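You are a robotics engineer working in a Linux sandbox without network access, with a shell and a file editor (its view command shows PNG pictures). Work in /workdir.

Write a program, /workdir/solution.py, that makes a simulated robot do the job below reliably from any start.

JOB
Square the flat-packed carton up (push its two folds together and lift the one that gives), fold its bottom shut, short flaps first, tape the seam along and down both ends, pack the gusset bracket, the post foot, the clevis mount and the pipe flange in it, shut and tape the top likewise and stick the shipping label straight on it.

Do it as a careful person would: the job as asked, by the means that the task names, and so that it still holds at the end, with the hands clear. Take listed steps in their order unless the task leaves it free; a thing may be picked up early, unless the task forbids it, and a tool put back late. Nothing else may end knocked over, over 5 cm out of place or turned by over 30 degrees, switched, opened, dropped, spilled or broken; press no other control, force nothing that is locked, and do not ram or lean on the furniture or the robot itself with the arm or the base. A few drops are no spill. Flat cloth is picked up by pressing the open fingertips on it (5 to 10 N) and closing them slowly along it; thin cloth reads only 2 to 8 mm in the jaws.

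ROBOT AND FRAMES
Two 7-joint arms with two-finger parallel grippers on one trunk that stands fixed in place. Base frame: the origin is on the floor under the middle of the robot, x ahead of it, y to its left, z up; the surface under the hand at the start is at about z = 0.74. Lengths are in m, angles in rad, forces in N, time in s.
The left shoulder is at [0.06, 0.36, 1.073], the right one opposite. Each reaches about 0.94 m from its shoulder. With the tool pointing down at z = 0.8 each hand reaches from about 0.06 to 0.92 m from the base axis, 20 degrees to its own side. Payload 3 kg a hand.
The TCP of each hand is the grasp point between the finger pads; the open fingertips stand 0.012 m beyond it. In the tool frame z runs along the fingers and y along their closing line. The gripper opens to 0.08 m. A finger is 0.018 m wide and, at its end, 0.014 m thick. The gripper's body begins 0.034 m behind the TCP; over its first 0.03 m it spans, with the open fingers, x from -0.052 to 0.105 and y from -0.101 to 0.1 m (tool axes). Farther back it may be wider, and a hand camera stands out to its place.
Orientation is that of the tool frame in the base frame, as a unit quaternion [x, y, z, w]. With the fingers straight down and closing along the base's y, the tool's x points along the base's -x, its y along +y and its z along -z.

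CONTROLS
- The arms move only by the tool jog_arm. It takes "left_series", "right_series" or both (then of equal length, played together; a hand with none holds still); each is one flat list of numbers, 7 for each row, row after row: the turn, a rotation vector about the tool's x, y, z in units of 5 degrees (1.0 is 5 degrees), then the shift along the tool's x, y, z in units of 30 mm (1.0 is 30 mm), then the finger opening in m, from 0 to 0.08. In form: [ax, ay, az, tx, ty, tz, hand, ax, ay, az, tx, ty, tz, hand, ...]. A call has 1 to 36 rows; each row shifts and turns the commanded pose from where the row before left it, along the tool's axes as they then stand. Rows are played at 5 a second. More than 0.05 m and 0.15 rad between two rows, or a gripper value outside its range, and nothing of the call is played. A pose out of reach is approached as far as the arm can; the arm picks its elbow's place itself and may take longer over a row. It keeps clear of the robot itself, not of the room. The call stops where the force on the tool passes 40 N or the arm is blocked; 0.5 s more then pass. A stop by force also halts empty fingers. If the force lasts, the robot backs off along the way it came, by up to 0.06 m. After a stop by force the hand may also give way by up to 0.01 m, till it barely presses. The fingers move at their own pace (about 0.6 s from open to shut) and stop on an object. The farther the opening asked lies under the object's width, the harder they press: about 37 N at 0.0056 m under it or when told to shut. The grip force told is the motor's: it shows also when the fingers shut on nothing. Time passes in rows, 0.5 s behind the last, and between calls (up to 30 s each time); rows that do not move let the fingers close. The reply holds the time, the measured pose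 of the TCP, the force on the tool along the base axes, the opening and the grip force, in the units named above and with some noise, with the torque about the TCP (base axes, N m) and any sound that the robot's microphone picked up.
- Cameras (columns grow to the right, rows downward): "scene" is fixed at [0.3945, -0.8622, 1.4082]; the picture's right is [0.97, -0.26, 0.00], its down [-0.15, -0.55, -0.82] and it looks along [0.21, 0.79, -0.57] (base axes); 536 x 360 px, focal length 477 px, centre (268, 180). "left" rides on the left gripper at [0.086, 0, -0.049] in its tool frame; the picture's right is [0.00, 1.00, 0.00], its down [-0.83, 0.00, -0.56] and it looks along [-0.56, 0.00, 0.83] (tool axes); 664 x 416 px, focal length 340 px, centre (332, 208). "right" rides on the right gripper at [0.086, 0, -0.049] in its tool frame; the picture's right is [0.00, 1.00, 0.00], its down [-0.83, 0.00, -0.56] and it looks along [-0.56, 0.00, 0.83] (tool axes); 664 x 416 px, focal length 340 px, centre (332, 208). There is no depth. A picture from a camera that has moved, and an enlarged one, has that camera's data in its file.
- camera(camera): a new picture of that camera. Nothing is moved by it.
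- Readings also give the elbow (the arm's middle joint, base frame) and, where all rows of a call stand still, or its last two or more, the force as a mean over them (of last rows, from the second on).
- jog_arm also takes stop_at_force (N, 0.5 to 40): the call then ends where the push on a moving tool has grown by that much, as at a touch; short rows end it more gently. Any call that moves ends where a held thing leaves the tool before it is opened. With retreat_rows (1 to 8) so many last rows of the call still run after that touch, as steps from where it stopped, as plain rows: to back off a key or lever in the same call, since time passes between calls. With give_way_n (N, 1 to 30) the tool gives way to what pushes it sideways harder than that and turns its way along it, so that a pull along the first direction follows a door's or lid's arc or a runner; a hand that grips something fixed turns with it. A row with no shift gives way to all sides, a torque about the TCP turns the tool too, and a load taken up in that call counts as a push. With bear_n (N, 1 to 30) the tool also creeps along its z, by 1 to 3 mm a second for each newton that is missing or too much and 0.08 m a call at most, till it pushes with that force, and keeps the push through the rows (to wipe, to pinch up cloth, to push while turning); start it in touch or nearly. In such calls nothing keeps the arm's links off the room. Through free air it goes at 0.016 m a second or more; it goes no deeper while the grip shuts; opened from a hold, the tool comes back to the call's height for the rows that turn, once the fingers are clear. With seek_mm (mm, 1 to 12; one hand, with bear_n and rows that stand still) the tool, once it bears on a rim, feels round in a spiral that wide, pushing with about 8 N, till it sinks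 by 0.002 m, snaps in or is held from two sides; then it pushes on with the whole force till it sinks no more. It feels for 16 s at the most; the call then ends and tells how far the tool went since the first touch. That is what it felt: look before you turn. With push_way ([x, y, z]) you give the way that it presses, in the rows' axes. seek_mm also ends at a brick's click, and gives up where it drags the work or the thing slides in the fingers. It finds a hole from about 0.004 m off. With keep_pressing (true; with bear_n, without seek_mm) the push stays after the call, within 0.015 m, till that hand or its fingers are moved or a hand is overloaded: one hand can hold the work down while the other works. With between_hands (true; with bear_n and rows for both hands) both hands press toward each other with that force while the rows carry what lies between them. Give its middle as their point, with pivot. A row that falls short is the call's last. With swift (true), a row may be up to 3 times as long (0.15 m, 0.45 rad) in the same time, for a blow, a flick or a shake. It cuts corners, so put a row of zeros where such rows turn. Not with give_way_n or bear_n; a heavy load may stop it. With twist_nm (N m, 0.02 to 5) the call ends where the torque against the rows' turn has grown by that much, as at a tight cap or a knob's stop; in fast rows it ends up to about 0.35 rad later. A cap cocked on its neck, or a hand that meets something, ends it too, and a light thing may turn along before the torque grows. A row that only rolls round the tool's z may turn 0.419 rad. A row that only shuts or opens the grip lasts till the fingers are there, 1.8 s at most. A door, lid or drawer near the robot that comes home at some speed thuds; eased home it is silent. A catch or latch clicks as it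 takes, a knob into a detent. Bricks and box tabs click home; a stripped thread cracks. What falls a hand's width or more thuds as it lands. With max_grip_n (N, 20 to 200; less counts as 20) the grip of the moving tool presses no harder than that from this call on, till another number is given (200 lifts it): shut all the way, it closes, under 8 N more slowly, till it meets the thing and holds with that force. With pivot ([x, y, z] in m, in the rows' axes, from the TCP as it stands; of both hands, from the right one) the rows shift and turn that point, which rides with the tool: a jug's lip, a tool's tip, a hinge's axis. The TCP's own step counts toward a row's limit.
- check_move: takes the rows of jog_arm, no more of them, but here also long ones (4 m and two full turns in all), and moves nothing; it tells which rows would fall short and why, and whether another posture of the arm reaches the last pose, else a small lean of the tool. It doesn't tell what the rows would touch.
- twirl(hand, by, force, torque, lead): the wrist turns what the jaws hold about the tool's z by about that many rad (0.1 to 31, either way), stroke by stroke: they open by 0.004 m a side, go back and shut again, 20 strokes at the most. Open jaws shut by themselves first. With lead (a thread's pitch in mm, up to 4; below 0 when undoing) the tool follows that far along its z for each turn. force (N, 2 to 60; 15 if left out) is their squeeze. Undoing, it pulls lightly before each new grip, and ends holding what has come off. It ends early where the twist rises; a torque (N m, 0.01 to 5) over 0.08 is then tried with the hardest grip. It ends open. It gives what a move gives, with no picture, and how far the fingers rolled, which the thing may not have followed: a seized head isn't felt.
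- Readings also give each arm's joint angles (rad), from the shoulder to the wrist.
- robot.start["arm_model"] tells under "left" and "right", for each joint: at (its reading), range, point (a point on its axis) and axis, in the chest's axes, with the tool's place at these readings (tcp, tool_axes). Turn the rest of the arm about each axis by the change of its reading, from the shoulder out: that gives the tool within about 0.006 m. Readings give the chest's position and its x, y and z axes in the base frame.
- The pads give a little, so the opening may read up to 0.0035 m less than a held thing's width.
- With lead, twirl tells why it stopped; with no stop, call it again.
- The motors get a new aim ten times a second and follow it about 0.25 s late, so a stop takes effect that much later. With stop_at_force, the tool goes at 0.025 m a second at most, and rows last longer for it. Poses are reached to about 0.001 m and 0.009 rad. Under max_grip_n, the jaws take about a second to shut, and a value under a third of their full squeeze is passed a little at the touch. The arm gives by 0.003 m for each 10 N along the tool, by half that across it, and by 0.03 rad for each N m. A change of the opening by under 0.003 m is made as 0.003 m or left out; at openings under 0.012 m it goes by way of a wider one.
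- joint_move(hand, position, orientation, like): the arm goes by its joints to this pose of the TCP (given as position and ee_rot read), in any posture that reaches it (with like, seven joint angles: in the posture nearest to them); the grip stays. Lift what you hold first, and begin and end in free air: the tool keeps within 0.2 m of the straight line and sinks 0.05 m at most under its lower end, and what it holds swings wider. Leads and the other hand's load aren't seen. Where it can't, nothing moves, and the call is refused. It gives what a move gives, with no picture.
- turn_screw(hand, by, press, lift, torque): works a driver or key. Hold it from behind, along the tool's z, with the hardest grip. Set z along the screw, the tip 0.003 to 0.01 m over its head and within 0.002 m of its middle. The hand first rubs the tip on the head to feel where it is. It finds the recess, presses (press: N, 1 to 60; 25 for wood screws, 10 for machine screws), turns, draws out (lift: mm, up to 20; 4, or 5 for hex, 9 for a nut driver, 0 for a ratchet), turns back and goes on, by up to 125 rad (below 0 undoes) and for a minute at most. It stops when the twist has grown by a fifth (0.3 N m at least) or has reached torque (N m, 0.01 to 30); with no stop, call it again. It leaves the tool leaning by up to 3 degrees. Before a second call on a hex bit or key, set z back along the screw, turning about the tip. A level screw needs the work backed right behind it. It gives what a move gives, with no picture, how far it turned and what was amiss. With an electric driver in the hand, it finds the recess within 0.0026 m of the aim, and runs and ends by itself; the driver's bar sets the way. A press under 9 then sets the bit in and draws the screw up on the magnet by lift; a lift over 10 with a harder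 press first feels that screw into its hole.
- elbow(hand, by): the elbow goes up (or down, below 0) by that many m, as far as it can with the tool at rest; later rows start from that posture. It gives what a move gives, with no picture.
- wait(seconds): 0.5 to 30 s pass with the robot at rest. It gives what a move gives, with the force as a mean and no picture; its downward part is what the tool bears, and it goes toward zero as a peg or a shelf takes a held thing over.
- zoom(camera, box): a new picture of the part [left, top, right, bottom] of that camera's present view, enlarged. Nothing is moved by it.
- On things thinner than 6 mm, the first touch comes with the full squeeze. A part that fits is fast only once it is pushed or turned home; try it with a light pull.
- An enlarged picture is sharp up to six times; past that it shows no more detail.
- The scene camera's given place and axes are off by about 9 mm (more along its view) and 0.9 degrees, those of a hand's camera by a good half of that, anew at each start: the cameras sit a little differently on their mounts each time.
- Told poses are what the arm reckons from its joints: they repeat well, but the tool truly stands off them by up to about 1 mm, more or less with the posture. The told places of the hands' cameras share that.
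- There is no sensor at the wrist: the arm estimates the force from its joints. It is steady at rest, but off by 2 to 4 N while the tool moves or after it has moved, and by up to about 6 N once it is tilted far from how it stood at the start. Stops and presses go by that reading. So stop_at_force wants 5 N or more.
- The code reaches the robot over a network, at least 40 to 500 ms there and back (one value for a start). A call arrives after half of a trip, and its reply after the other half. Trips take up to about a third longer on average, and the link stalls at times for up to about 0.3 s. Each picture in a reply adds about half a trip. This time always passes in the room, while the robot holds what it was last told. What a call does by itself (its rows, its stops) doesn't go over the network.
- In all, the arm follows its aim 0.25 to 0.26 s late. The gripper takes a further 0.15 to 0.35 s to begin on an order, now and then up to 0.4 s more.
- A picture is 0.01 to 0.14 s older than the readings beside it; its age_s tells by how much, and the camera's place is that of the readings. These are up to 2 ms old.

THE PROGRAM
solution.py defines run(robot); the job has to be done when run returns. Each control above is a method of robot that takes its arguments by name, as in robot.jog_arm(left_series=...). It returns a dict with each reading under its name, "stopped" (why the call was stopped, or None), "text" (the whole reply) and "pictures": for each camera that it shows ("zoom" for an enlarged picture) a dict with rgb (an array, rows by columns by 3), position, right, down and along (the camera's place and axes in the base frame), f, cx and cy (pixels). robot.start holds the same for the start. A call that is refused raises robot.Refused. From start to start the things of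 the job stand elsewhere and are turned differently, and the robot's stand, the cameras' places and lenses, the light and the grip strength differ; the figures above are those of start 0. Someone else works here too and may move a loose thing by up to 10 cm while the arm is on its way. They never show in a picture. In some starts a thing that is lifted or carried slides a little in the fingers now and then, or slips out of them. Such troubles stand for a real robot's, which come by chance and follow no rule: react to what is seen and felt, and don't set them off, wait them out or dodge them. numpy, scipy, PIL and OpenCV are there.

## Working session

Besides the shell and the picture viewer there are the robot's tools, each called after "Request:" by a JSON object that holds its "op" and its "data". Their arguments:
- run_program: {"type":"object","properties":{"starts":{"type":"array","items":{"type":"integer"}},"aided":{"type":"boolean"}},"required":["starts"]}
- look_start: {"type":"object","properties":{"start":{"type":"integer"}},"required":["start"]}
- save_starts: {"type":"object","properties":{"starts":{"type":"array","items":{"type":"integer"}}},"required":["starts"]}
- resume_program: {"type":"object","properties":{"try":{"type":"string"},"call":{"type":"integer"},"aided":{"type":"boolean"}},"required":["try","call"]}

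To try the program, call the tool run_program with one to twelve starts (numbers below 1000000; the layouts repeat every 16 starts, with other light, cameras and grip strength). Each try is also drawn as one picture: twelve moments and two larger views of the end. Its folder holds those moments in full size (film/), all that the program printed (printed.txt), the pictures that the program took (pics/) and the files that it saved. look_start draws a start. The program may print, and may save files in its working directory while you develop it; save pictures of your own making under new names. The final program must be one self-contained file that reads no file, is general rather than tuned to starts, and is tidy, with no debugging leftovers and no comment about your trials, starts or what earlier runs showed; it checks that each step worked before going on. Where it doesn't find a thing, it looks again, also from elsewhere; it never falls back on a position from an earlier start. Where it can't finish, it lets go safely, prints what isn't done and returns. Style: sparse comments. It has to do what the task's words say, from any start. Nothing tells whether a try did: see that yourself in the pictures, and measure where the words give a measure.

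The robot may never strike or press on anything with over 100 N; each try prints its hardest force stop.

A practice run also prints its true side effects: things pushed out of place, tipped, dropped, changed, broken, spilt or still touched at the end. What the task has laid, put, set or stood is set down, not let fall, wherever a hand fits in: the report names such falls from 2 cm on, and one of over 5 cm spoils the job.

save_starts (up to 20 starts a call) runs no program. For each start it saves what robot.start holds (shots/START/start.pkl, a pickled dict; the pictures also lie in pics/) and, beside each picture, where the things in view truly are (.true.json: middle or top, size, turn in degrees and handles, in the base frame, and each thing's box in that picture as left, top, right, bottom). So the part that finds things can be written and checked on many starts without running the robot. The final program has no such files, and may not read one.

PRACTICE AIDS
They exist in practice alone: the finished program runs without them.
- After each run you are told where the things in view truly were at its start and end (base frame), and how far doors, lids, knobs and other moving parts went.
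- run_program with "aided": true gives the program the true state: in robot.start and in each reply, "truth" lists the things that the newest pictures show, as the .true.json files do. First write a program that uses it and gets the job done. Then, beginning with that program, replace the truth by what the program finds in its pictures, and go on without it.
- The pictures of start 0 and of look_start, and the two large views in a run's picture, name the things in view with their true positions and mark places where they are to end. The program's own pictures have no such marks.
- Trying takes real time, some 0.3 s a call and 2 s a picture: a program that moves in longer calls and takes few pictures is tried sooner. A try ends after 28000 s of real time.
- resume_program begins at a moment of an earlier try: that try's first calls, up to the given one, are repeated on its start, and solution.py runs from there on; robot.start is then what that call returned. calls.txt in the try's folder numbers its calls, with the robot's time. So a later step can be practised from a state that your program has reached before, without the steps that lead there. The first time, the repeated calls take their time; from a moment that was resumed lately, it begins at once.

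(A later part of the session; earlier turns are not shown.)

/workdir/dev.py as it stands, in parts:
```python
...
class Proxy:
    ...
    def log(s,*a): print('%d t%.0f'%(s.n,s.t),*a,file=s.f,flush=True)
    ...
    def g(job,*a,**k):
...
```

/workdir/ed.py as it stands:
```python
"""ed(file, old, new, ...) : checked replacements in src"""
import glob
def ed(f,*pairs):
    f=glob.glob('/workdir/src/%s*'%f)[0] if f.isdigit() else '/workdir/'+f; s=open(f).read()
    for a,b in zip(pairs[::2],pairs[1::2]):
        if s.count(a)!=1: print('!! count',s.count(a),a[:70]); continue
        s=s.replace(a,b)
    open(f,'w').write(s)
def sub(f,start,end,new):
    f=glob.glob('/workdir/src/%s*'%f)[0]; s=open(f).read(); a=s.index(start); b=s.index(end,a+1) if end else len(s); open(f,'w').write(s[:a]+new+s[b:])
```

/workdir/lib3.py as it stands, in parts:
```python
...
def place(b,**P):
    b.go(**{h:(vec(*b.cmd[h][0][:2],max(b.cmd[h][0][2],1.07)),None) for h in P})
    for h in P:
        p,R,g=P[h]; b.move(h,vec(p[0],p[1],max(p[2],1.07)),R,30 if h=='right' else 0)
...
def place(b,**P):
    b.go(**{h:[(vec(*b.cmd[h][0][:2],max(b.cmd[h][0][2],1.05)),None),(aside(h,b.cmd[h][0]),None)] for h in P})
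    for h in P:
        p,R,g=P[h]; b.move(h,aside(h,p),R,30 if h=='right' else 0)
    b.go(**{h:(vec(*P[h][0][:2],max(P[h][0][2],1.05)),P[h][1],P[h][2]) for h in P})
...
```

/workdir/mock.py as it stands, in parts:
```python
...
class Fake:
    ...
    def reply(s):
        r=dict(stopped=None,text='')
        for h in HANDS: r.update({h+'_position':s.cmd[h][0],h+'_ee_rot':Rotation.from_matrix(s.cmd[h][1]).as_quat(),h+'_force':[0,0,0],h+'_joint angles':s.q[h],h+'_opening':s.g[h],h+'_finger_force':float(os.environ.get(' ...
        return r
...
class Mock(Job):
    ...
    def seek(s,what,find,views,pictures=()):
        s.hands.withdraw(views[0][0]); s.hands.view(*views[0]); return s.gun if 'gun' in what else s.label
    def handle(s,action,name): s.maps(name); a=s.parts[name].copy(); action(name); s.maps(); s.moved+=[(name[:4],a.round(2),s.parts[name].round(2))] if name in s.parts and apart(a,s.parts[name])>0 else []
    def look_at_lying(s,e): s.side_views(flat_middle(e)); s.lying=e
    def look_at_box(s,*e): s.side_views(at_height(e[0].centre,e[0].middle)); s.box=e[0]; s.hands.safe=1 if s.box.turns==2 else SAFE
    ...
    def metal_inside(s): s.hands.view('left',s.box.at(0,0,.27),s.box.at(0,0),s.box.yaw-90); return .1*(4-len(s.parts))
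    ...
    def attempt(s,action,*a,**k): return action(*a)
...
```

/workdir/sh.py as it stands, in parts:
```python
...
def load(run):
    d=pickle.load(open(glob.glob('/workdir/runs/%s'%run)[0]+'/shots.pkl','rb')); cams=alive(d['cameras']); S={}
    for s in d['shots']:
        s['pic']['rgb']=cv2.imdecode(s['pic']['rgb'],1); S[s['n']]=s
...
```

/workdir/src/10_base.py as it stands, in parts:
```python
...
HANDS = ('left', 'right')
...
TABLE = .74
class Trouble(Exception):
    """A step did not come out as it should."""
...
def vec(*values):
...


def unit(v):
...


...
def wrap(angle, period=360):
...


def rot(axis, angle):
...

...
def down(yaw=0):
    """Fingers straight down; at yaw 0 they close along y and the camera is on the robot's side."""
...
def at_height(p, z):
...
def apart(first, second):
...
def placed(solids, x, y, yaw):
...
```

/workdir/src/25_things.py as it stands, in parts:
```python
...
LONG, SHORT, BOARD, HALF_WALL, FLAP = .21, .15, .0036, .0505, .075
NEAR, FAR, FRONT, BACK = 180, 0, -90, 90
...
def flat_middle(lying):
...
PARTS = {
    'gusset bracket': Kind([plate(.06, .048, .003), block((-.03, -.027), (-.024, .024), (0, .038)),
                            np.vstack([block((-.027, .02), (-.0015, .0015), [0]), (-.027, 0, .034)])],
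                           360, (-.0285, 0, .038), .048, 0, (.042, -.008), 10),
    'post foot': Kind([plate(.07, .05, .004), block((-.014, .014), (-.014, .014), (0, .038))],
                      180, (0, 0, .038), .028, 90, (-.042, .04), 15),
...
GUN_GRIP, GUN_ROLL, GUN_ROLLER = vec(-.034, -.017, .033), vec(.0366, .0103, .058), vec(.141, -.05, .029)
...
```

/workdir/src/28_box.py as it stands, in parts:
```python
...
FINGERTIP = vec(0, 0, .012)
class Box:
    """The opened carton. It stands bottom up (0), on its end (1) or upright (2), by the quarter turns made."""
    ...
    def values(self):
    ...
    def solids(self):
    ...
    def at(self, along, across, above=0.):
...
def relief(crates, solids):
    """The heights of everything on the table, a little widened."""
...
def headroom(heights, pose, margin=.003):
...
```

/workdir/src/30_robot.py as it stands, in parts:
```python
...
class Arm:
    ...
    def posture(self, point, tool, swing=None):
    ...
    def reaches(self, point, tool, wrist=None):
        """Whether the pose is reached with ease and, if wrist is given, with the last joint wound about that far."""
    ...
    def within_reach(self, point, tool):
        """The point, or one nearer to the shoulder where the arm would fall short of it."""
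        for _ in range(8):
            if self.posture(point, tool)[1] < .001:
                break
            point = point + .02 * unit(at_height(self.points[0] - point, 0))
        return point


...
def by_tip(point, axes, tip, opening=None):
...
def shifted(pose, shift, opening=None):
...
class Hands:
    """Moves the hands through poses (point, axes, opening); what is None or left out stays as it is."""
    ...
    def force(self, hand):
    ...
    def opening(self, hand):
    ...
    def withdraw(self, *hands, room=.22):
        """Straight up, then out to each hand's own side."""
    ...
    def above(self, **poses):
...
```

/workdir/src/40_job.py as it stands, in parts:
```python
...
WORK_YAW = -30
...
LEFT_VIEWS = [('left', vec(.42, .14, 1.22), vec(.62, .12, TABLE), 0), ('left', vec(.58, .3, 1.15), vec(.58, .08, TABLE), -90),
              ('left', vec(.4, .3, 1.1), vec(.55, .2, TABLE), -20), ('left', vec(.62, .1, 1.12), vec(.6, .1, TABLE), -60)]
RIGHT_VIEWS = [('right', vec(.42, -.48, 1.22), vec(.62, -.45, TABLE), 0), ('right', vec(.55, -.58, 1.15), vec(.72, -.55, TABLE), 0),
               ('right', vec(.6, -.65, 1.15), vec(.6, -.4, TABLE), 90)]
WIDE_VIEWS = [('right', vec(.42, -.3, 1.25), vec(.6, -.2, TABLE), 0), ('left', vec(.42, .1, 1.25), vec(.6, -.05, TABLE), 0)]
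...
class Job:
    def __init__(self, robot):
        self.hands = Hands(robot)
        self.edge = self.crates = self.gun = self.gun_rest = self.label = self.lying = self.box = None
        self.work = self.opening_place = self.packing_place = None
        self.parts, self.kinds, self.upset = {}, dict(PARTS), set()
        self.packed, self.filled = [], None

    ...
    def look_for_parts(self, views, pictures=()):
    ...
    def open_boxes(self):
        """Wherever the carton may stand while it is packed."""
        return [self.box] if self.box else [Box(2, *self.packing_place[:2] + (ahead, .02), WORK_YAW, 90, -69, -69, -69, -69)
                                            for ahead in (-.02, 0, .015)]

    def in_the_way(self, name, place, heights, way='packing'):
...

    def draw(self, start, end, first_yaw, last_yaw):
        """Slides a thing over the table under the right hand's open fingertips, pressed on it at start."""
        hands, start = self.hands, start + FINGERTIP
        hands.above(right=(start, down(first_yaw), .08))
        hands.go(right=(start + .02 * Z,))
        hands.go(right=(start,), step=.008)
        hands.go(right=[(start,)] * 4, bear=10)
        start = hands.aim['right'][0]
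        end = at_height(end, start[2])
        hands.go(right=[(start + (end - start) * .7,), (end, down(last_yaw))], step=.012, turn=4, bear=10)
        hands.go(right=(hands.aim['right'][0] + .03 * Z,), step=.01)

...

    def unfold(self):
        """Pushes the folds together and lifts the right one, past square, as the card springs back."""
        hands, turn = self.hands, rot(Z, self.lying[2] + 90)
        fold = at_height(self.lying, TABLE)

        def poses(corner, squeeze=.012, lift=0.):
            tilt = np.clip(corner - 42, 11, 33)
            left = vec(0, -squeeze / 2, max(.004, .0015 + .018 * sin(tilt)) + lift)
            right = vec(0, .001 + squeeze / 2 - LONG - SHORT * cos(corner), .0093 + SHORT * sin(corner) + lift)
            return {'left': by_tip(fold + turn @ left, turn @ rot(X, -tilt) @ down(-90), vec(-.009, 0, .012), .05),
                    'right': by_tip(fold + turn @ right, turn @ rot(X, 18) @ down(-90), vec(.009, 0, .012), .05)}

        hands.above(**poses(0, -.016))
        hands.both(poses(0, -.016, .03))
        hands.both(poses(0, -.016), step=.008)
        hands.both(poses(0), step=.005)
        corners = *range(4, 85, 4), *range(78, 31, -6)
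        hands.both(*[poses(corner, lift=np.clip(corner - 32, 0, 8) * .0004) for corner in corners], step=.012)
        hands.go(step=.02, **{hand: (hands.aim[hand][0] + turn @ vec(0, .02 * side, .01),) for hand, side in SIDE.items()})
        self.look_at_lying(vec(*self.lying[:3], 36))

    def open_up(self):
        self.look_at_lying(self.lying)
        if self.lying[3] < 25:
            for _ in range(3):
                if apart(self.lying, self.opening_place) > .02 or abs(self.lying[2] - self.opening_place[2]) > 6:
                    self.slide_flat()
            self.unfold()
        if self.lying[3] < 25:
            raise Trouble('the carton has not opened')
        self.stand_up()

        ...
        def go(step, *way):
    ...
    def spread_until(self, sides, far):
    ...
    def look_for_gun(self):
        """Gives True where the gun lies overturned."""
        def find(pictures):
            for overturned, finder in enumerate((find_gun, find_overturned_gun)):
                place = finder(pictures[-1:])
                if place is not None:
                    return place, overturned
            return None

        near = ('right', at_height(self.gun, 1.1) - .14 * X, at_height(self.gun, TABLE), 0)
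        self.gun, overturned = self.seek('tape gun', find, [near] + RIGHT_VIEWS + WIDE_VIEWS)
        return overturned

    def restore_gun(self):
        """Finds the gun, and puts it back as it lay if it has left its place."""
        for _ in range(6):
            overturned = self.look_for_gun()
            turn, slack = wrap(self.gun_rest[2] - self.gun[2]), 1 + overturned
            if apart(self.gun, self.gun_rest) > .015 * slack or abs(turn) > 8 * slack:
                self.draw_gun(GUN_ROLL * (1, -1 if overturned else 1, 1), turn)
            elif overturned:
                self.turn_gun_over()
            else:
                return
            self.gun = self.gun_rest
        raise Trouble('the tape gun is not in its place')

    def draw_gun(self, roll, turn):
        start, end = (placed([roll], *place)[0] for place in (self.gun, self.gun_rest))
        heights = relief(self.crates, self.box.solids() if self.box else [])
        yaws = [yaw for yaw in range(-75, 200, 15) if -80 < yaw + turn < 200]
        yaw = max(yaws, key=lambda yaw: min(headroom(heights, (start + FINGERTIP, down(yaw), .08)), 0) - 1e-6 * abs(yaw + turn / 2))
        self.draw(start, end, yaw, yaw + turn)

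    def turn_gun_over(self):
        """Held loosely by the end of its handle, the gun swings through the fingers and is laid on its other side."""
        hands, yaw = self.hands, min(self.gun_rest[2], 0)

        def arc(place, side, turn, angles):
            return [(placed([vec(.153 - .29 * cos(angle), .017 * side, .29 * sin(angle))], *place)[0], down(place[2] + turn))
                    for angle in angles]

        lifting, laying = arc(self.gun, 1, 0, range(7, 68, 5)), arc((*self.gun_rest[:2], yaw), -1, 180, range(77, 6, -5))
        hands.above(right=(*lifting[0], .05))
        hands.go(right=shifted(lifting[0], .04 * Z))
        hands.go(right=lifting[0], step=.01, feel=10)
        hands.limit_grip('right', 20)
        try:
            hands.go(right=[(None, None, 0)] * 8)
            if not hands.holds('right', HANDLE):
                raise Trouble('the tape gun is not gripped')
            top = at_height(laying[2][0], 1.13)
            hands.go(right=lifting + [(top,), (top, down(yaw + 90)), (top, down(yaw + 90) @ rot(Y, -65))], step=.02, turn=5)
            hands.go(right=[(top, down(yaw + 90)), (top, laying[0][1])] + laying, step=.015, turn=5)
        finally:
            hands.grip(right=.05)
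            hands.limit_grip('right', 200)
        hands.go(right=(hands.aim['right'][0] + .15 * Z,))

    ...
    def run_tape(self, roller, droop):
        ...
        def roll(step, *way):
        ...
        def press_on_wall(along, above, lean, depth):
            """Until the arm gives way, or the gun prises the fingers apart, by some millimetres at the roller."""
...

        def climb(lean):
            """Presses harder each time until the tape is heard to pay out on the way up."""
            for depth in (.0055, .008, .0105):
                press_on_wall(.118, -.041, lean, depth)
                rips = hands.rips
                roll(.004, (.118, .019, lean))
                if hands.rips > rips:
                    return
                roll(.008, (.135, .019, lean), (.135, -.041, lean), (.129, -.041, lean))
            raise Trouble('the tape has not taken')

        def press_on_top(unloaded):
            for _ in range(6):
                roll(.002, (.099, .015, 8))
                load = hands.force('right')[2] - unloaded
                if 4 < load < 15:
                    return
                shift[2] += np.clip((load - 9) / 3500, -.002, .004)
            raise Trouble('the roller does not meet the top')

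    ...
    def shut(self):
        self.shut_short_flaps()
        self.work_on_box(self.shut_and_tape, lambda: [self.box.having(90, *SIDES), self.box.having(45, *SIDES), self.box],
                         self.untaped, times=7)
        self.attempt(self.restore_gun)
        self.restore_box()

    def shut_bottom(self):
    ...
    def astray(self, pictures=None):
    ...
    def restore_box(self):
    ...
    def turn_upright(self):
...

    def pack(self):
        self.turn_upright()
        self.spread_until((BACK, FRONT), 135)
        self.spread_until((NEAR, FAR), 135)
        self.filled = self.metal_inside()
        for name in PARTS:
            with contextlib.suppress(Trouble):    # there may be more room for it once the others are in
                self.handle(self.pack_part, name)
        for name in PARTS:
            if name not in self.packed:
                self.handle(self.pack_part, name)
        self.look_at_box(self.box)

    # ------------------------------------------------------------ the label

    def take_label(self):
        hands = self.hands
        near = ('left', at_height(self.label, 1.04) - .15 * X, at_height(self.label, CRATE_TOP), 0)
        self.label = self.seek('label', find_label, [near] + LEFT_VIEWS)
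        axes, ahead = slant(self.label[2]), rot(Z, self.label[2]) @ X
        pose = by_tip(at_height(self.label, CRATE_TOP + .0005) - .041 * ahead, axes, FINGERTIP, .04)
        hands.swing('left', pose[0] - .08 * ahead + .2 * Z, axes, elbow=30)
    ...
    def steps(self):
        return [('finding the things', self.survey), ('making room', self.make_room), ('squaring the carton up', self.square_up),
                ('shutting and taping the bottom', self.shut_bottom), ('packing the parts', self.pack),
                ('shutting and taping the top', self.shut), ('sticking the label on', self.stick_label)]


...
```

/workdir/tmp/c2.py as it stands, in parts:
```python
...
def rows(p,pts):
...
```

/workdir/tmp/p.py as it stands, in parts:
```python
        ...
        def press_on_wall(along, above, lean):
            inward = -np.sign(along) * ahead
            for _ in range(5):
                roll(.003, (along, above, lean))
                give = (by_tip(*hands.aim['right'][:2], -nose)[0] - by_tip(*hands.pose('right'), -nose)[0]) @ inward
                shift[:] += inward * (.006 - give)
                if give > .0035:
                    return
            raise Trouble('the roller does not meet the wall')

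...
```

```bash
cd /workdir && cat > tmp/e1.py <<'E'
exec(open('/workdir/ed.py').read())
sub('40','        def climb(lean):','        def press_on_top','''        def climb(lean):
            """Presses harder until the tape is heard to take, and starts again unless it pays out on the way up."""
            for depths in ((.0055, .0065, .0075), (.009, .0105), (.0105,)):
                rips = hands.rips
                for depth in depths:
                    if hands.rips == rips:
                        press_on_wall(.118, -.041, lean, depth)
                rips = hands.rips
                roll(.004, (.118, .019, lean))
                if hands.rips > rips:
                    return
                roll(.008, (.135, .019, lean), (.135, -.041, lean), (.129, -.041, lean))
            raise Trouble('the tape has not taken')

''')
sub('40','    def draw(self, start','    def unfold','''    def draw(self, start, end, axes, turn):
        """Slides and turns a thing on the table under the right hand's open fingertips, pressed on it at start."""
        hands, pose = self.hands, by_tip(start, axes, FINGERTIP, .08)
        hands.above(right=pose)
        hands.go(right=shifted(pose, .02 * Z))
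        hands.go(right=pose, step=.008)
        hands.go(right=[pose] * 4, bear=10)
        start = hands.aim['right'][0] + axes @ FINGERTIP
        end = at_height(end, start[2])
        hands.go(right=[(start + (end - start) * .7,), (end, rot(Z, turn) @ axes)], tip=FINGERTIP, step=.012, turn=4, bear=10)
        hands.go(right=(hands.aim['right'][0] + .03 * Z,), step=.01)

    def slide_flat(self):
        """Draws the flat carton to where both its folds are free; it lags behind the hand's turn."""
        goal, yaw = self.opening_place, self.lying[2]
        self.hands.withdraw()
        self.draw(flat_middle(self.lying) + .015 * Z, flat_middle(goal), down(yaw + 90), 1.3 * (goal[2] - yaw))
        self.look_at_lying(vec(*goal, 2))

''')
ed('40',"""            for _ in range(3):
                if apart(self.lying, self.opening_place)""","""            for _ in range(5):
                if apart(self.lying, self.opening_place)""",
"""        return [self.box] if self.box else [Box(2, *self.packing_place[:2] + (ahead, .02), WORK_YAW, 90, -69, -69, -69, -69)
                                            for ahead in (-.02, 0, .015)]
""","""        if self.box and not self.astray():
            return [self.box]
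        return [Box(2, *self.packing_place[:2] + (ahead, .02), WORK_YAW, 90, -69, -69, -69, -69) for ahead in (-.02, 0, .015)]
""",
"""        self.gun, overturned = self.seek('tape gun', find, [near] + RIGHT_VIEWS + WIDE_VIEWS)
""","""        far = ('right', vec(.72, -.6, 1.18), vec(.76, -.3, TABLE), 90)
        self.gun, overturned = self.seek('tape gun', find, [near, *RIGHT_VIEWS, *WIDE_VIEWS, far, LEFT_VIEWS[0]])
""",
"""        for _ in range(6):
            overturned = self.look_for_gun()""","""        for moves in range(7):
            overturned = self.look_for_gun()""",
"""            else:
                return
            self.gun = self.gun_rest
""","""            else:
                return moves and self.look_at_box(self.box)
            self.gun = self.gun_rest
""",
"""        self.attempt(self.restore_gun)
        self.restore_box()
""","""        with contextlib.suppress(Trouble):    # it is seen to again before its next use and at the end
            self.restore_gun()
        self.restore_box()
""",
"""('sticking the label on', self.stick_label)]""","""('sticking the label on', self.stick_label),
                ('putting the tape gun back', lambda: self.attempt(self.restore_gun))]""")
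sub('40','    def draw_gun','    def turn_gun_over','''    def draw_gun(self, roll, turn):
        start, end = (placed([roll], *place)[0] for place in (self.gun, self.gun_rest))
        heights, arm = relief(self.crates, self.box.solids()), self.hands.arms['right']

        def ease(axes):
            pose = by_tip(start, axes, FINGERTIP, .08)
            return arm.reaches(*pose[:2]) and arm.reaches(at_height(pose[0], 1), axes), min(headroom(heights, pose), 0)

        yaws = sorted((yaw for yaw in range(-75, 200, 15) if -80 < yaw + turn < 200), key=lambda yaw: abs(yaw + turn / 2))
        self.draw(start, end, max((down(yaw) @ rot(Y, -lean) for lean in (0, 20) for yaw in yaws), key=ease), turn)

''')
sub('40','    def pack(self):','    # ------------------------------------------------------------ the label','''    def drag_box(self, shift):
        """Slides the open carton to the left by shift, with the right hand's fingertips against the inside of a wall."""
        hands, box, side = self.hands, self.box, np.sign(shift)
        axes, wall = down(box.yaw + 90) @ rot(Y, -15 * side), side * (SHORT - BOARD) / 2

        def inside(across, above, moved=0.):
            return by_tip(box.at(0, across, above) + moved * Y, axes, FINGERTIP - .009 * side * X, .08)

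        hands.above(right=inside(wall / 2, .1))
        hands.go(right=inside(wall / 2, -.025), step=.02)
        hands.go(right=[inside(wall, -.025), inside(wall, -.025, shift)], step=.008)
        hands.go(right=[inside(wall / 2, -.025, shift), inside(wall / 2, .1, shift)], step=.02)
        self.look_at_box(Box(2, *(box.centre + shift * Y)[:2], *box.values()[2:]), box)

    def fetch_out(self, names):
        """Slides the carton aside to get at parts that lie close beside it, and back again."""
        self.drag_box(-.08)
        self.look_for_parts(LEFT_VIEWS)
        for name in names:
            self.handle(self.clear_way, name)
        self.drag_box(self.work[1] - self.box.centre[1])
        self.filled = self.metal_inside()

    def pack(self):
        self.turn_upright()
        self.spread_until((BACK, FRONT), 135)
        self.spread_until((NEAR, FAR), 135)
        self.filled = self.metal_inside()
        self.pack_parts()
        self.look_at_box(self.box)

    def pack_parts(self):
        for again in range(3):
            names = [name for name in PARTS if name not in self.packed]
            if again:
                self.fetch_out(names)
            for name in names:
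                with contextlib.suppress(Trouble):
                    self.handle(self.pack_part, name)
            if len(self.packed) == len(PARTS):
                return
        raise Trouble('not all the parts are in the carton')

''')
ed('30','''        """The point, or one nearer to the shoulder where the arm would fall short of it."""
        for _ in range(8):
            if self.posture(point, tool)[1] < .001:
                break
            point = point + .02 * unit(at_height(self.points[0] - point, 0))
''','''        """The point, or one nearer to the middle of the arm's range where it would fall short of it."""
        inward = at_height(self.points[0] - point, 0)
        for _ in range(8):
            if self.posture(point, tool)[1] < .001:
                break
            point = point + .02 * unit(inward) * np.sign(np.linalg.norm(inward) - .5)
''')
E
python3 tmp/e1.py; python3 - <<'E'
import pickle
for r in ('079_start43','079_start49','079_start41'):
    s=pickle.load(open('/workdir/runs/%s/states.pkl'%r,'rb')); print(r,[(n,v[0]) for n,v in s.items()][-7:])
E
cat build.py; cat mock.py | head -40
```

```text
079_start43 [(495, 'tug'), (496, 'take_part'), (525, 'tug'), (536, 'tug'), (547, 'tug'), (558, 'tug'), (569, 'tug')]
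079_start49 [(162, 'spread'), (177, 'fold_short_flaps'), (191, 'shut_and_tape'), (211, 'take_gun'), (217, 'raise_gun'), (221, 'run_tape'), (238, 'put_gun_back')]
079_start41 [(429, 'take_part'), (456, 'fold_short_flaps'), (470, 'shut_and_tape'), (489, 'take_gun'), (495, 'raise_gun'), (498, 'run_tape'), (516, 'put_gun_back')]
#!/usr/bin/env python3
"""build.py final | build.py [-r try:call,...] [-w names] ['code using job,P']"""
import sys,glob,pickle,base64,re
src=''.join(open(f).read() for f in sorted(glob.glob('/workdir/src/*.py'))); a=sys.argv[1:]
if a!=['final']:
    R=[]; W=[]
    while a and a[0] in('-r','-w'):
        if a[0]=='-w': W=a[1].split(',')
        else:
            for x in a[1].split(','):
                t,n=x.split(':'); d=glob.glob('/workdir/runs/%s*'%t)[0]; name,b=pickle.load(open(d+'/states.pkl','rb'))[int(n)]
                tm=float(re.search(r'^%s t(\d+) '%n,open(d+'/log.txt').read(),re.M)[1]); R.append((tm,int(n),base64.b64encode(b).decode())); print(d,name,tm)
        a=a[2:]
    code=a[0] if a else 'for name,step in job.steps(): step()'
    src+='\nRESUME=%r\nWATCH=%r\n'%(R,W)+open('/workdir/dev.py').read()+'def main(job,P):\n'+''.join('    '+l+'\n' for l in code.split('\n'))
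compile(src,'solution.py','exec'); open('/workdir/solution.py','w').write(src); print(len(src))
"""offline reach/clearance check: mock.py [layouts]"""
import sys,glob,pickle,os
os.environ['OMP_NUM_THREADS']='1'
sys.path.insert(0,'/workdir'); from sv import survey
for f in sorted(glob.glob('/workdir/src/*.py')): exec(open(f).read().replace('if give > .6 * depth:','shift[:]=0\n                if 1:').replace('if hands.rips > rips','if 1').replace('if 4 < load < 15','if 1'))
cv2.setNumThreads(1); np.set_printoptions(suppress=True,linewidth=200)
GUN=[GUN_HANDLE,cylinder(.0366,.0103,.054,(0,.058)),block((-.045,.04),(-.035,.03),(0,.01)),np.vstack([cylinder(.141,-.05,.012,(0,.058)),block([.05],(-.045,.04),(0,.058))])]
FOOT=[.82,.86,1.01,.92,.88,.83,.97,.99,.97,.84,.89,.82,.82,.80,.77,.82]
START=pickle.load(open('/workdir/shots/0/start.pkl','rb'))
def scene(i):
    f='/workdir/tmp/scene%d.pkl'%i
    if not os.path.exists(f):
        S,t=survey(i); cams={'l':Camera(),'r':Camera()}; P={k:Picture(v,cams[k[-1]]) for k,v in S.items() if k[-1]!='s'}
        A=[P[k] for k in P if k[:-2] in('over','c0','c1')]; c=find_flat_carton([P['over:l'],P['over:r']],0)
        c,q=fit(lying_carton,c,[.02,.02,5],A,Picture.card,(14,10,6,4,3,3),list(cams.values())); L=[P[k] for k in ('over:l','side:l') if k in P]
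        pickle.dump(dict(lying=c,edge=find_edge(A),crates=find_crates(A+L)&(MAP[...,0]>find_edge(A)),gun=find_gun([P['over:r'],P['c0:r']]),label=find_label(L),parts={n:vec(*t[n]['centre'][:2],t[n]['yaw']*(PARTS[n].period>0)) for n in PARTS}),open(f,'wb'))
    return pickle.load(open(f,'rb'))
def segs(arm,q):
    x,R,P,A=arm.forward(q); fl=x-R[:,2]*.103
    return dict(upper=(P[1],P[3],.075),fore=(P[3],P[5],.075),wr=(P[5],P[6],.06),l7=(P[6],fl,.055),hand=(x-R[:,2]*.07-R[:,1]*.07,x-R[:,2]*.07+R[:,1]*.07,.032),cam=(x-R[:,2]*.06,x-R[:,2]*.06+R[:,0]*.09,.02))
TT=np.linspace(0,1,12)[:,None]
class Fake:
    Refused=ValueError
    def __init__(s,i):
        s.start=START; s.i=i; s.q={h:vec(*START[h+'_joint angles']) for h in HANDS}; s.g=dict(left=.08,right=.08); s.log={}; s.t=0; s.sw=dict(left=0,right=25); s.gun=None
    def bind(s,job): s.job=job; s.cmd={h:job.hands.pose(h) for h in HANDS}
    def note(s,what,v,lim):
        f=sys._getframe()
        while f and not (f.f_code.co_name in vars(Job) and f.f_code.co_name not in('attempt','seek','handle')): f=f.f_back
        j=s.job; k=(f.f_code.co_name if f else 'end')+('%d'%j.box.turns if j.box else ''),what
        if v<lim: s.log[k]=min(v,s.log.get(k,(9,))[0]),f.f_lineno if f and v<s.log.get(k,(9,))[0] else s.log.get(k,(0,0))[1]
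    def check(s,hs):
        j=s.job; S={h:segs(j.hands.arms[h],s.q[h]) for h in HANDS}; pts={h:{k:(a+(b-a)*TT,r) for k,(a,b,r) in S[h].items()} for h in HANDS}
        s.note('arms',min(np.linalg.norm(a[:,None]-b[None],axis=2).min()-r-u for k,(a,r) in pts['left'].items() for m,(b,u) in pts['right'].items() if not(k in('hand','cam') and m in('hand','cam'))),.04)
        s.note('hands',min(np.linalg.norm(a[:,None]-b[None],axis=2).min()-r-u for k,(a,r) in pts['left'].items() for m,(b,u) in pts['right'].items() if k in('hand','cam') and m in('hand','cam')),.005)
        for h in hs:
            p,R=s.cmd[h]; arm=j.hands.arms[h]; P=hand_points(s.g[h])@R.T+p
            P=np.vstack([P,(block((-.033,.033),(-.1,0,.1),[-.1])@R.T+p),(block([.105],(-.022,.022),[-.08])@R.T+p)]+[a+d*r for k,(a,r) in pts[h].items() if k in('fore','wr','l7') for d in(-Z,X,unit(X-Z))])
            if h=='right' and s.gun is not None: P=np.vstack([P,s.gun@R.T+p])
            for name,H in s.H.items():
```

```bash
cd /workdir && sed -i "s/'if hands.rips > rips','if 1'/'if hands.rips > rips','if 1'/" mock.py && grep -n "^525\|^524" runs/079_start43/log.txt | cut -c1-100; ./build.py -r 079_start43:525,079_start49:238 -w drag_box,turn_gun_over,restore_gun 'h=job.hands; h.reply=P.start; h.aim={k:(*h.pose(k),h.aim[k][2]) for k in HANDS}
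if P.n==525:
    job.fetch_out(["clevis mount"]); job.pack_parts(); job.look_at_box(job.box); job.shut()
else:
    job.look_at_box(job.box); job.restore_gun(); job.restore_box()'
```

```text
140:525 t1003 look_for_parts 0.44900000000000023 {'clev': ([0.673, -0.002], [-0.0, -1.0])}
141:525 t1003 pack_part clevis mount
142:525 t1003 park clevis mount
143:525 t1003 tug clevis mount
144:525 t1003 !! tug there is no room to grip the clevis mount
145:525 t1003 !! park there is no room to grip the clevis mount
146:525 t1003 !! pack_part there is no room to grip the clevis mount
/workdir/runs/079_start43 tug 1003.0
/workdir/runs/079_start49 put_gun_back 454.0
118474
```

Request:
{"op": "resume_program", "data": {"try": "079_start49", "call": 243, "aided": true}}

```text
start 49: the program ran to its end; ended at 579 s after 51 calls; force stops 1, the hardest at 40 N; side effects: none; picture: runs/080_start49/film.png
truly, at the start (base frame, m): flat-packed carton middle [0.672, -0.034, 0.742], turned -107.0 degrees; gusset bracket middle [0.438, 0.126, 0.759], turned -109.0 degrees; flat-packed carton inside top [0.63, -0.021, 0.818], turned -107.0 degrees; post foot middle [0.491, 0.256, 0.759], turned -90.0 degrees; clevis mount middle [0.549, 0.155, 0.759], turned -163.0 degrees; pipe flange middle [0.582, 0.275, 0.758], turned -107.0 degrees; shipping label middle [0.684, 0.221, 0.815], turned -109.0 degrees; flat-packed carton back bottom flap middle [0.544, -0.152, 0.751], turned to 0.0 degrees (shut 90.0, open 0.0); flat-packed carton back wall middle [0.629, -0.178, 0.751], turned to 178.0 degrees (shut 90.0, open 0.0); flat-packed carton front bottom flap middle [0.587, -0.008, 0.742], turned to 0.0 degrees (shut 90.0, open 0.0); flat-packed carton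 left bottom flap middle [0.6, 0.019, 0.748], turned to 0.0 degrees (shut 90.0, open 0.0); flat-packed carton left wall middle [0.681, -0.005, 0.748], turned to 2.0 degrees (shut 90.0, open 0.0); flat-packed carton back top flap middle [0.714, -0.203, 0.751], turned to 0.0 degrees (shut 90.0, open 0.0); small crate middle [0.66, 0.43, 0.777], turned 1.0 degrees; label feeder middle [0.708, 0.213, 0.777], turned -109.0 degrees; flat-packed carton front top flap middle [0.757, -0.06, 0.742], turned to 0.0 degrees (shut 90.0, open 0.0)
truly, at the end (base frame, m): flat-packed carton middle [0.515, -0.212, 0.866], turned -43.0 degrees; gusset bracket middle [0.438, 0.126, 0.759], turned -109.0 degrees; flat-packed carton inside top [0.567, -0.156, 0.911], turned -43.0 degrees; post foot middle [0.491, 0.256, 0.759], turned -90.0 degrees; clevis mount middle [0.549, 0.155, 0.759], turned -163.0 degrees; pipe flange middle [0.582, 0.275, 0.758], turned -107.0 degrees; shipping label middle [0.684, 0.221, 0.815], turned -109.0 degrees; flat-packed carton right bottom flap middle [0.621, -0.203, 0.913], turned to 89.9 degrees (shut 90.0, open 0.0); red tape gun middle [0.699, -0.51, 0.767], turned -34.0 degrees; flat-packed carton right wall middle [0.648, -0.23, 0.866], turned to 87.4 degrees (shut 90.0, open 0.0); flat-packed carton front bottom flap middle [0.541, -0.184, 0.917], turned to 90.3 degrees (shut 90.0, open 0.0); flat-packed carton back bottom flap middle [0.598, -0.132, 0.917], turned to 90.2 degrees (shut 90.0, open 0.0); flat-packed carton right top flap middle [0.647, -0.23, 0.782], turned to 1.1 degrees (shut 90.0, open 0.0); small crate middle [0.682, -0.739, 0.777], turned -6.0 degrees; flat-packed carton left bottom flap middle [0.518, -0.113, 0.913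], turned to 89.9 degrees (shut 90.0, open 0.0); label feeder middle [0.708, 0.213, 0.777], turned -109.0 degrees
truly, parts that move: flat-packed carton back bottom flap turns from 90 (shut) to 0 (open) degrees: 0 at the start, -106 to 90.3 on the way, 90.2 at the end; flat-packed carton back wall turns from 90 (shut) to 0 (open) degrees: 178 at the start, 45 to 178 on the way, 92.6 at the end; flat-packed carton front bottom flap turns from 90 (shut) to 0 (open) degrees: 0 at the start, -108.4 to 90.3 on the way, 90.3 at the end; flat-packed carton left bottom flap turns from 90 (shut) to 0 (open) degrees: 0 at the start, -9.4 to 121 on the way, 89.9 at the end; flat-packed carton left wall turns from 90 (shut) to 0 (open) degrees: 2 at the start, 2 to 135 on the way, 87.4 at the end; flat-packed carton back top flap turns from 90 (shut) to 0 (open) degrees: 0 at the start, -0.5 to 1.6 on the way, 0.8 at the end; flat-packed carton front top flap turns from 90 (shut) to 0 (open) degrees: 0 at the start, 0 to 2.3 on the way, 0.3 at the end; flat-packed carton left top flap turns from 90 (shut) to 0 (open) degrees: 0 at the start, -1.4 to 0 on the way, -1.2 at the end
Stopped what was held has left the fingers
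```

Request:
{"op": "resume_program", "data": {"try": "079_start43", "call": 525, "aided": true}}

```text
start 43: the program ran to its end; ended at 1319 s after 167 calls; force stops 0; side effects: none; picture: runs/081_start43/film.png
truly, at the start (base frame, m): flat-packed carton middle [0.628, -0.218, 0.742], turned -91.0 degrees; gusset bracket middle [0.644, 0.065, 0.759], turned 132.0 degrees; flat-packed carton inside top [0.583, -0.218, 0.818], turned -91.0 degrees; post foot middle [0.529, 0.161, 0.759], turned 168.0 degrees; clevis mount middle [0.707, 0.173, 0.759], turned 125.0 degrees; pipe flange middle [0.538, 0.019, 0.758], turned 30.0 degrees; shipping label middle [0.79, 0.044, 0.815], turned -121.0 degrees; flat-packed carton left bottom flap middle [0.543, -0.187, 0.748], turned to 0.0 degrees (shut 90.0, open 0.0); flat-packed carton front bottom flap middle [0.539, -0.217, 0.742], turned to 0.0 degrees (shut 90.0, open 0.0); flat-packed carton left wall middle [0.628, -0.188, 0.748], turned to 2.0 degrees (shut 90.0, open 0.0); flat-packed carton back bottom flap middle [0.537, -0.367, 0.751], turned to 0.0 degrees (shut 90.0, open 0.0); flat-packed carton right bottom flap middle [0.541, -0.397, 0.744], turned to -0.0 degrees (shut 90.0, open 0.0); flat-packed carton back wall middle [0.626, -0.368, 0.751], turned to 178.0 degrees (shut 90.0, open 0.0); flat-packed carton left top flap middle [0.713, -0.189, 0.748], turned to 0.0 degrees (shut 90.0, open 0.0); flat-packed carton front top flap middle [0.717, -0.219, 0.742], turned to 0.0 degrees (shut 90.0, open 0.0); flat-packed carton right wall middle [0.626, -0.398, 0.744], turned to 2.0 degrees (shut 90.0, open 0.0)
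truly, at the end (base frame, m): flat-packed carton middle [0.538, -0.263, 0.792], turned 151.0 degrees; shipping label middle [0.79, 0.044, 0.815], turned -121.0 degrees; red tape gun middle [0.672, -0.611, 0.769], turned -3.0 degrees; small crate middle [0.73, -0.815, 0.777], turned -2.0 degrees; flat-packed carton right top flap middle [0.513, -0.16, 0.839], turned to 89.9 degrees (shut 90.0, open 0.0); flat-packed carton back top flap middle [0.589, -0.159, 0.843], turned to 90.2 degrees (shut 90.0, open 0.0); flat-packed carton right wall middle [0.479, -0.142, 0.792], turned to 87.4 degrees (shut 90.0, open 0.0); flat-packed carton back wall middle [0.607, -0.126, 0.792], turned to 92.6 degrees (shut 90.0, open 0.0); flat-packed carton front top flap middle [0.556, -0.23, 0.843], turned to 90.2 degrees (shut 90.0, open 0.0); flat-packed carton left top flap middle [0.632, -0.23, 0.839], turned to 89.9 degrees (shut 90.0, open 0.0); flat-packed carton left wall middle [0.666, -0.247, 0.792], turned to 87.4 degrees (shut 90.0, open 0.0)
truly, parts that move: flat-packed carton left bottom flap turns from 90 (shut) to 0 (open) degrees: 0 at the start, -10.1 to 119.4 on the way, 89.7 at the end; flat-packed carton front bottom flap turns from 90 (shut) to 0 (open) degrees: 0 at the start, -108.6 to 90.3 on the way, 90 at the end; flat-packed carton left wall turns from 90 (shut) to 0 (open) degrees: 2 at the start, 2 to 135 on the way, 87.4 at the end; flat-packed carton back bottom flap turns from 90 (shut) to 0 (open) degrees: 0 at the start, -105.3 to 90.3 on the way, 90 at the end; flat-packed carton right bottom flap turns from 90 (shut) to 0 (open) degrees: -0 at the start, -9.7 to 120.8 on the way, 89.7 at the end; flat-packed carton back wall turns from 90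 (shut) to 0 (open) degrees: 178 at the start, 45 to 178 on the way, 92.6 at the end; flat-packed carton left top flap turns from 90 (shut) to 0 (open) degrees: 0 at the start, -142.2 to 121.7 on the way, 89.9 at the end; flat-packed carton front top flap turns from 90 (shut) to 0 (open) degrees: 0 at the start, -134.8 to 90.2 on the way, 90.2 at the end
```

```bash
cd /workdir && cut -c1-190 runs/080_start49/log.txt; echo; grep -v "heard\| T " runs/081_start43/log.txt | cut -c1-150; grep -E "heard| T " runs/081_start43/log.txt | cut -c1-100 | head -8
```

```text
245 t472 look_at_box 0 [ 0.6084 -0.1582] [-28  89  90  90  86  85] [0.74] | C[ 0.571 -0.224  0.866] y-27 t90 bB:90 bt:2 bw:93 fB:90 lB:90 lw:87 rB:90 rw:87 
245 t472 restore_gun
275 t533 turn_gun_over
286 t575   > stopped in row 13 (right hand): the held thing left the tool
288 t577 !! turn_gun_over what was held has left the fingers
288 t577 !! restore_gun what was held has left the fingers
288 t577 STOPPED what was held has left the fingers

525 t1003 drag_box
538 t1024 look_at_box 2 [ 0.5495 -0.2415] [-29  93 -66 -73 -69 -69] [0.9] | C[ 0.516 -0.309  0.792] y151 t90 bB:90 bt:-68 bw:93 ft:-69 lt:-73 rB:90 rt
545 t1036 look_for_parts 0.44900000000000023 {'clev': ([0.672, -0.002], [-1.0, -1.0])}
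545 t1036 park clevis mount
545 t1036 take_part clevis mount [-180.       0.       0.006    0.02 ]
552 t1050  took clevis mount opening 0.0277 [0.75] (array([ 2.,  0., 22.]), 92.0, 0, 2)
559 t1061 drag_box
573 t1085 look_at_box 2 [ 0.5717 -0.1946] [-29  93 -66 -73 -69 -69] [0.89] | C[ 0.538 -0.263  0.792] y151 t90 bt:-68 bw:93 ft:-69 lt:-73 lw:87 rB:90 r
576 t1090  inside 0.475
576 t1090 pack_part clevis mount
576 t1090 take_part clevis mount [-180.     15.      0.      0.02]
584 t1102  took clevis mount opening 0.0277 [0.77] (array([-4., -1., 16.]), 45.0, 0, 2)
585 t1102 follow_box 2 [ 0.5716 -0.1947] [-29  93 -66 -73 -69 -69] [0.89] | C[ 0.538 -0.263  0.792] y151 t90 bB:90 bt:-68 bw:93 lB:90 rB:90 rt:-66 rw:
589 t1113   > stopped in row 13 (left hand): changed
595 t1121  inside 0.59
603 t1131 look_at_box 2 [ 0.5721 -0.1948] [-29  93 -66 -73 -69 -69] [0.9] | C[ 0.538 -0.263  0.792] y151 t90 bt:-68 bw:93 ft:-69 lt:-73 lw:87 rB:90 rt
603 t1131 fold_short_flaps
618 t1161 look_at_box 2 [ 0.5713 -0.194 ] [-30  94  50  61 -69 -69] [0.92] | C[ 0.536 -0.261  0.792] y150 t90 bt:-68 bw:93 ft:-69 lt:53 lw:87 rB:90 rt
618 t1161 shut_and_tape
618 t1161 restore_gun
638 t1212 follow_box 2 [ 0.5706 -0.193 ] [-30  94  90  90  90  90] [0.78] | C[ 0.536 -0.262  0.792] y151 t90 bB:90 bt:90 bw:93 fB:90 ft:90 lt:90 rB:90
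638 t1212 take_gun
644 t1224 raise_gun
648 t1232  droop -10.1 (array([-35.,  17.,   9.]), np.float64(14.4), 0) grip 36.1
648 t1232 run_tape
662 t1268   Q run_tape right [-1.38 -0.05  1.85  3.03  2.4   1.61 -1.05]
663 t1270   Q run_tape right [-1.4  -0.08  1.85  3.02  2.39  1.63 -1.02]
664 t1270   Q run_tape right [-1.4  -0.09  1.85  3.02  2.39  1.64 -1.01]
665 t1273   Q run_tape right [-1.61 -0.41  2.19  2.99  2.57  1.91 -0.91]
667 t1277   Q run_tape right [-1.55  0.01  1.89  3.    2.32  1.6  -0.6 ]
668 t1280 put_gun_back
688 t1312 look_at_box 2 [ 0.5722 -0.1954] [-30  95  90  90  92  90] [0.85] | C[ 0.538 -0.263  0.792] y151 t90 bt:90 bw:93 ft:90 lt:90 lw:87 rB:90 rt:9
688 t1312 restore_gun
691 t1317 DONE
651 t1237   T climb [122   1 -42] shift [0 0 0] F [ 6  1 -6] [-3  4 13] open 21.8
652 t1238   > heard: rip
652 t1238   T climb [122   0 -43] shift [-1  0  0] F [ 8  2 -6] [-3  5 13] open 21.8
653 t1242   > heard: rip
653 t1242   T climb [117   1  18] shift [-3  0  0] F [ 2  1 -6] [-3  5 13] open 21.8
655 t1246   T press_on_top [96  1 15] shift [-3  0  0] F [ 2  1 -5] [-2  4 13] open 21.8
656 t1247   T press_on_top [96  0 13] shift [-3  0 -2] F [ 2  0 -3] [-3  5 13] open 21.8
657 t1248   > heard: rip
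```

View /workdir/runs/080_start49/film.png

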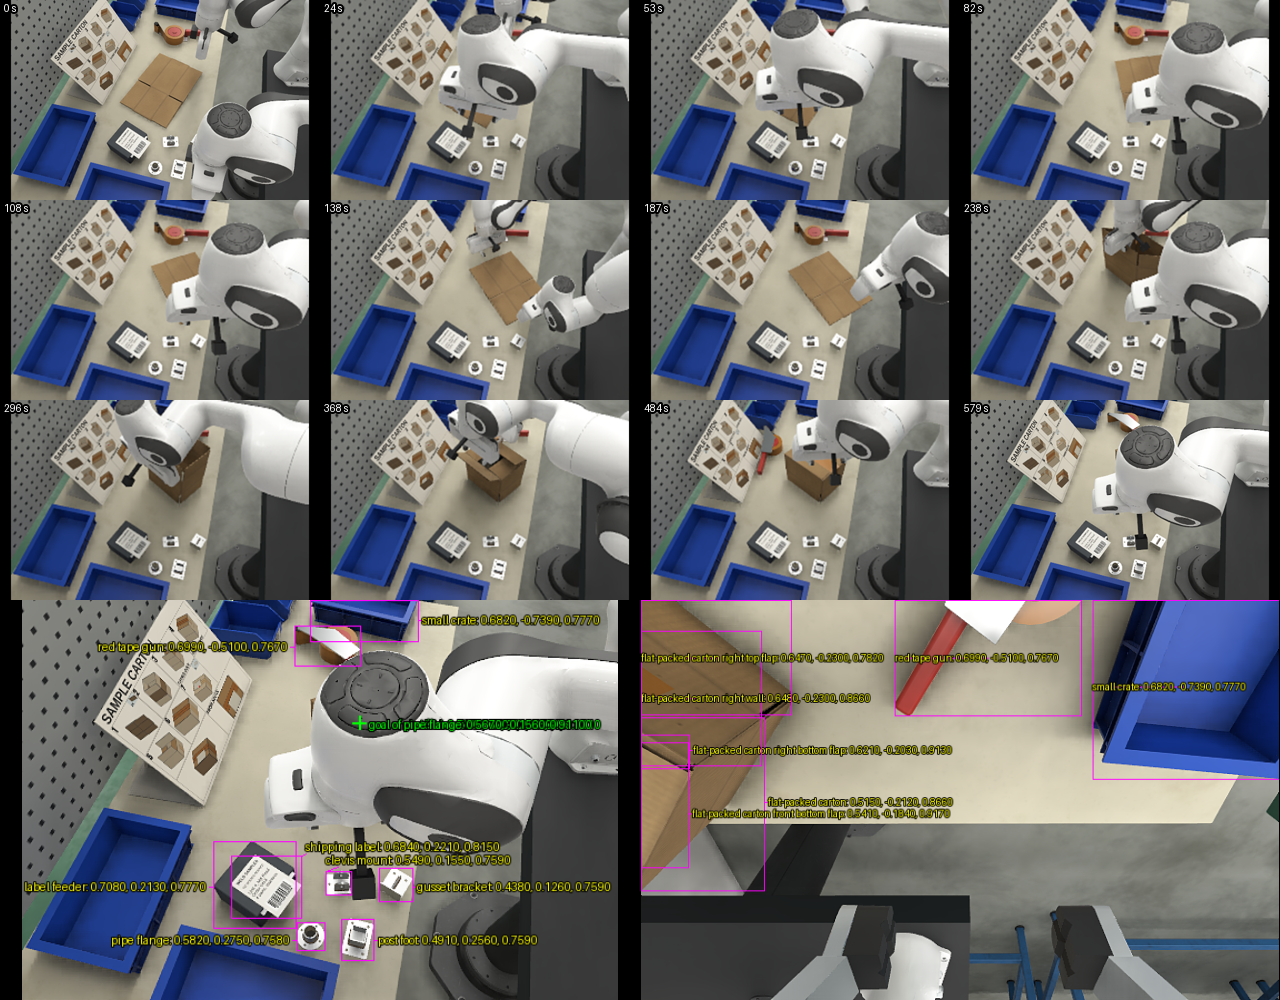

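```bash
cd /workdir && cat > tmp/e1.py <<'E'
exec(open('/workdir/ed.py').read())
sub('40','    def restore_gun(self):','    def draw_gun','''    def restore_gun(self):
        """Finds the gun, and puts it back as it lay if it has left its place."""
        for _ in range(9):
            overturned = self.look_for_gun()
            turn, slack = wrap(self.gun_rest[2] - self.gun[2]), 1 + overturned
            astray = apart(self.gun, self.gun_rest) > .015 * slack or abs(turn) > 8 * slack
            if not astray and not overturned:
                return
            try:
                if astray:
                    self.draw_gun(GUN_ROLL * (1, -1 if overturned else 1, 1), turn)
                else:
                    self.turn_gun_over()
            except Trouble as trouble:
                print('Interrupted:', trouble)
            self.gun = self.gun_rest
            self.look_at_box(self.box)
        raise Trouble('the tape gun is not in its place')

''')
E
python3 tmp/e1.py; cat > tmp/t.txt <<'E'
h=job.hands; h.reply=P.start; h.aim={k:(*h.pose(k),h.aim[k][2]) for k in HANDS}
play=Hands.play; ims=[]
def spy(s,rows,options,hitches):
    if sys._getframe(2).f_code.co_name!='turn_gun_over' or len(rows['right'])<20: return play(s,rows,options,hitches)
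    for k in range(0,len(rows['right']),7):
        try: play(s,{'right':rows['right'][k:k+7]},options,hitches)
        finally:
            r=P.r.camera(camera='scene'); T={t['name']:t for t in r['truth']}; g=T.get('red tape gun'); ims.append(r['pictures']['scene']['rgb'])
            P.log('S',s.pose('right')[0].round(3),s.force('right').round(),s.opening('right'),s.reply['right_finger_force'],g and (g['centre'],g['yaw'],g['tilt'],g['handles']))
            pickle.dump(ims,open('ims.pkl','wb'))
Hands.play=spy
job.look_at_box(job.box); job.restore_gun(); job.restore_box()
E
./build.py -r 079_start49:238 -w drag_box,turn_gun_over,restore_gun,draw_gun,look_for_gun "$(cat tmp/t.txt)"
```

```text
/workdir/runs/079_start49 put_gun_back 454.0
110438
```

Request:
{"op": "resume_program", "data": {"try": "079_start49", "call": 243, "aided": true}}

```text
start 49: the program ran to its end; ended at 523 s after 34 calls; force stops 0; side effects: ship gun on the floor; picture: runs/082_start49/film.png
truly, at the start (base frame, m): flat-packed carton middle [0.672, -0.034, 0.742], turned -107.0 degrees; gusset bracket middle [0.438, 0.126, 0.759], turned -109.0 degrees; flat-packed carton inside top [0.63, -0.021, 0.818], turned -107.0 degrees; post foot middle [0.491, 0.256, 0.759], turned -90.0 degrees; clevis mount middle [0.549, 0.155, 0.759], turned -163.0 degrees; pipe flange middle [0.582, 0.275, 0.758], turned -107.0 degrees; shipping label middle [0.684, 0.221, 0.815], turned -109.0 degrees; flat-packed carton back bottom flap middle [0.544, -0.152, 0.751], turned to 0.0 degrees (shut 90.0, open 0.0); flat-packed carton back wall middle [0.629, -0.178, 0.751], turned to 178.0 degrees (shut 90.0, open 0.0); flat-packed carton front bottom flap middle [0.587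, -0.008, 0.742], turned to 0.0 degrees (shut 90.0, open 0.0); flat-packed carton left bottom flap middle [0.6, 0.019, 0.748], turned to 0.0 degrees (shut 90.0, open 0.0); flat-packed carton left wall middle [0.681, -0.005, 0.748], turned to 2.0 degrees (shut 90.0, open 0.0); flat-packed carton back top flap middle [0.714, -0.203, 0.751], turned to 0.0 degrees (shut 90.0, open 0.0); small crate middle [0.66, 0.43, 0.777], turned 1.0 degrees; label feeder middle [0.708, 0.213, 0.777], turned -109.0 degrees; flat-packed carton front top flap middle [0.757, -0.06, 0.742], turned to 0.0 degrees (shut 90.0, open 0.0)
truly, at the end (base frame, m): flat-packed carton middle [0.574, -0.223, 0.866], turned -27.0 degrees; gusset bracket middle [0.438, 0.126, 0.759], turned -109.0 degrees; flat-packed carton inside top [0.609, -0.155, 0.911], turned -27.0 degrees; post foot middle [0.491, 0.256, 0.759], turned -90.0 degrees; clevis mount middle [0.549, 0.155, 0.759], turned -163.0 degrees; pipe flange middle [0.582, 0.275, 0.758], turned -107.0 degrees; shipping label middle [0.684, 0.221, 0.815], turned -109.0 degrees; flat-packed carton left bottom flap middle [0.55, -0.127, 0.913], turned to 90.0 degrees (shut 90.0, open 0.0); flat-packed carton back bottom flap middle [0.632, -0.123, 0.917], turned to 90.3 degrees (shut 90.0, open 0.0); flat-packed carton left wall middle [0.516, -0.108, 0.866], turned to 87.4 degrees (shut 90.0, open 0.0); flat-packed carton right bottom flap middle [0.674, -0.186, 0.913], turned to 90.0 degrees (shut 90.0, open 0.0); flat-packed carton back wall middle [0.649, -0.089, 0.866], turned to 92.6 degrees (shut 90.0, open 0.0); flat-packed carton right wall middle [0.707, -0.205, 0.866], turned to 87.4 degrees (shut 90.0, open 0.0); flat-packed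 carton front bottom flap middle [0.591, -0.189, 0.917], turned to 90.3 degrees (shut 90.0, open 0.0); small crate middle [0.68, -0.715, 0.777], turned -2.0 degrees; label feeder middle [0.708, 0.213, 0.777], turned -109.0 degrees
truly, parts that move: flat-packed carton back bottom flap turns from 90 (shut) to 0 (open) degrees: 0 at the start, 0 to 90.3 on the way, 90.3 at the end; flat-packed carton back wall turns from 90 (shut) to 0 (open) degrees: 178 at the start, 92.6 to 178 on the way, 92.6 at the end; flat-packed carton front bottom flap turns from 90 (shut) to 0 (open) degrees: 0 at the start, 0 to 90.3 on the way, 90.3 at the end; flat-packed carton left bottom flap turns from 90 (shut) to 0 (open) degrees: 0 at the start, 0 to 90 on the way, 90 at the end; flat-packed carton left wall turns from 90 (shut) to 0 (open) degrees: 2 at the start, 2 to 87.4 on the way, 87.4 at the end; flat-packed carton back top flap turns from 90 (shut) to 0 (open) degrees: 0 at the start, 0 to 2 on the way, 2 at the end; flat-packed carton front top flap turns from 90 (shut) to 0 (open) degrees: 0 at the start, -0.5 to 0 on the way, -0.5 at the end; flat-packed carton right wall turns from 90 (shut) to 0 (open) degrees: 87.4 at the start, 87.4 to 87.4 on the way, 87.4 at the end
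Stopped the tape gun is not to be seen
```

```bash
cd /workdir && cut -c1-170 runs/082_start49/log.txt | head -70
```

```text
240 t471   > heard: thud, thud, thud
245 t474 look_at_box 0 [ 0.6112 -0.1566] [-28  89  90  90  87  85] [0.79] | C[ 0.574 -0.223  0.866] y-27 t90 bB:90 bt:2 bw:93 fB:90 lB:90 lw:87 rB:90 rw:87 
245 t474 restore_gun
272 t522 !! look_for_gun the tape gun is not to be seen
272 t522 !! restore_gun the tape gun is not to be seen
272 t522 STOPPED the tape gun is not to be seen
```

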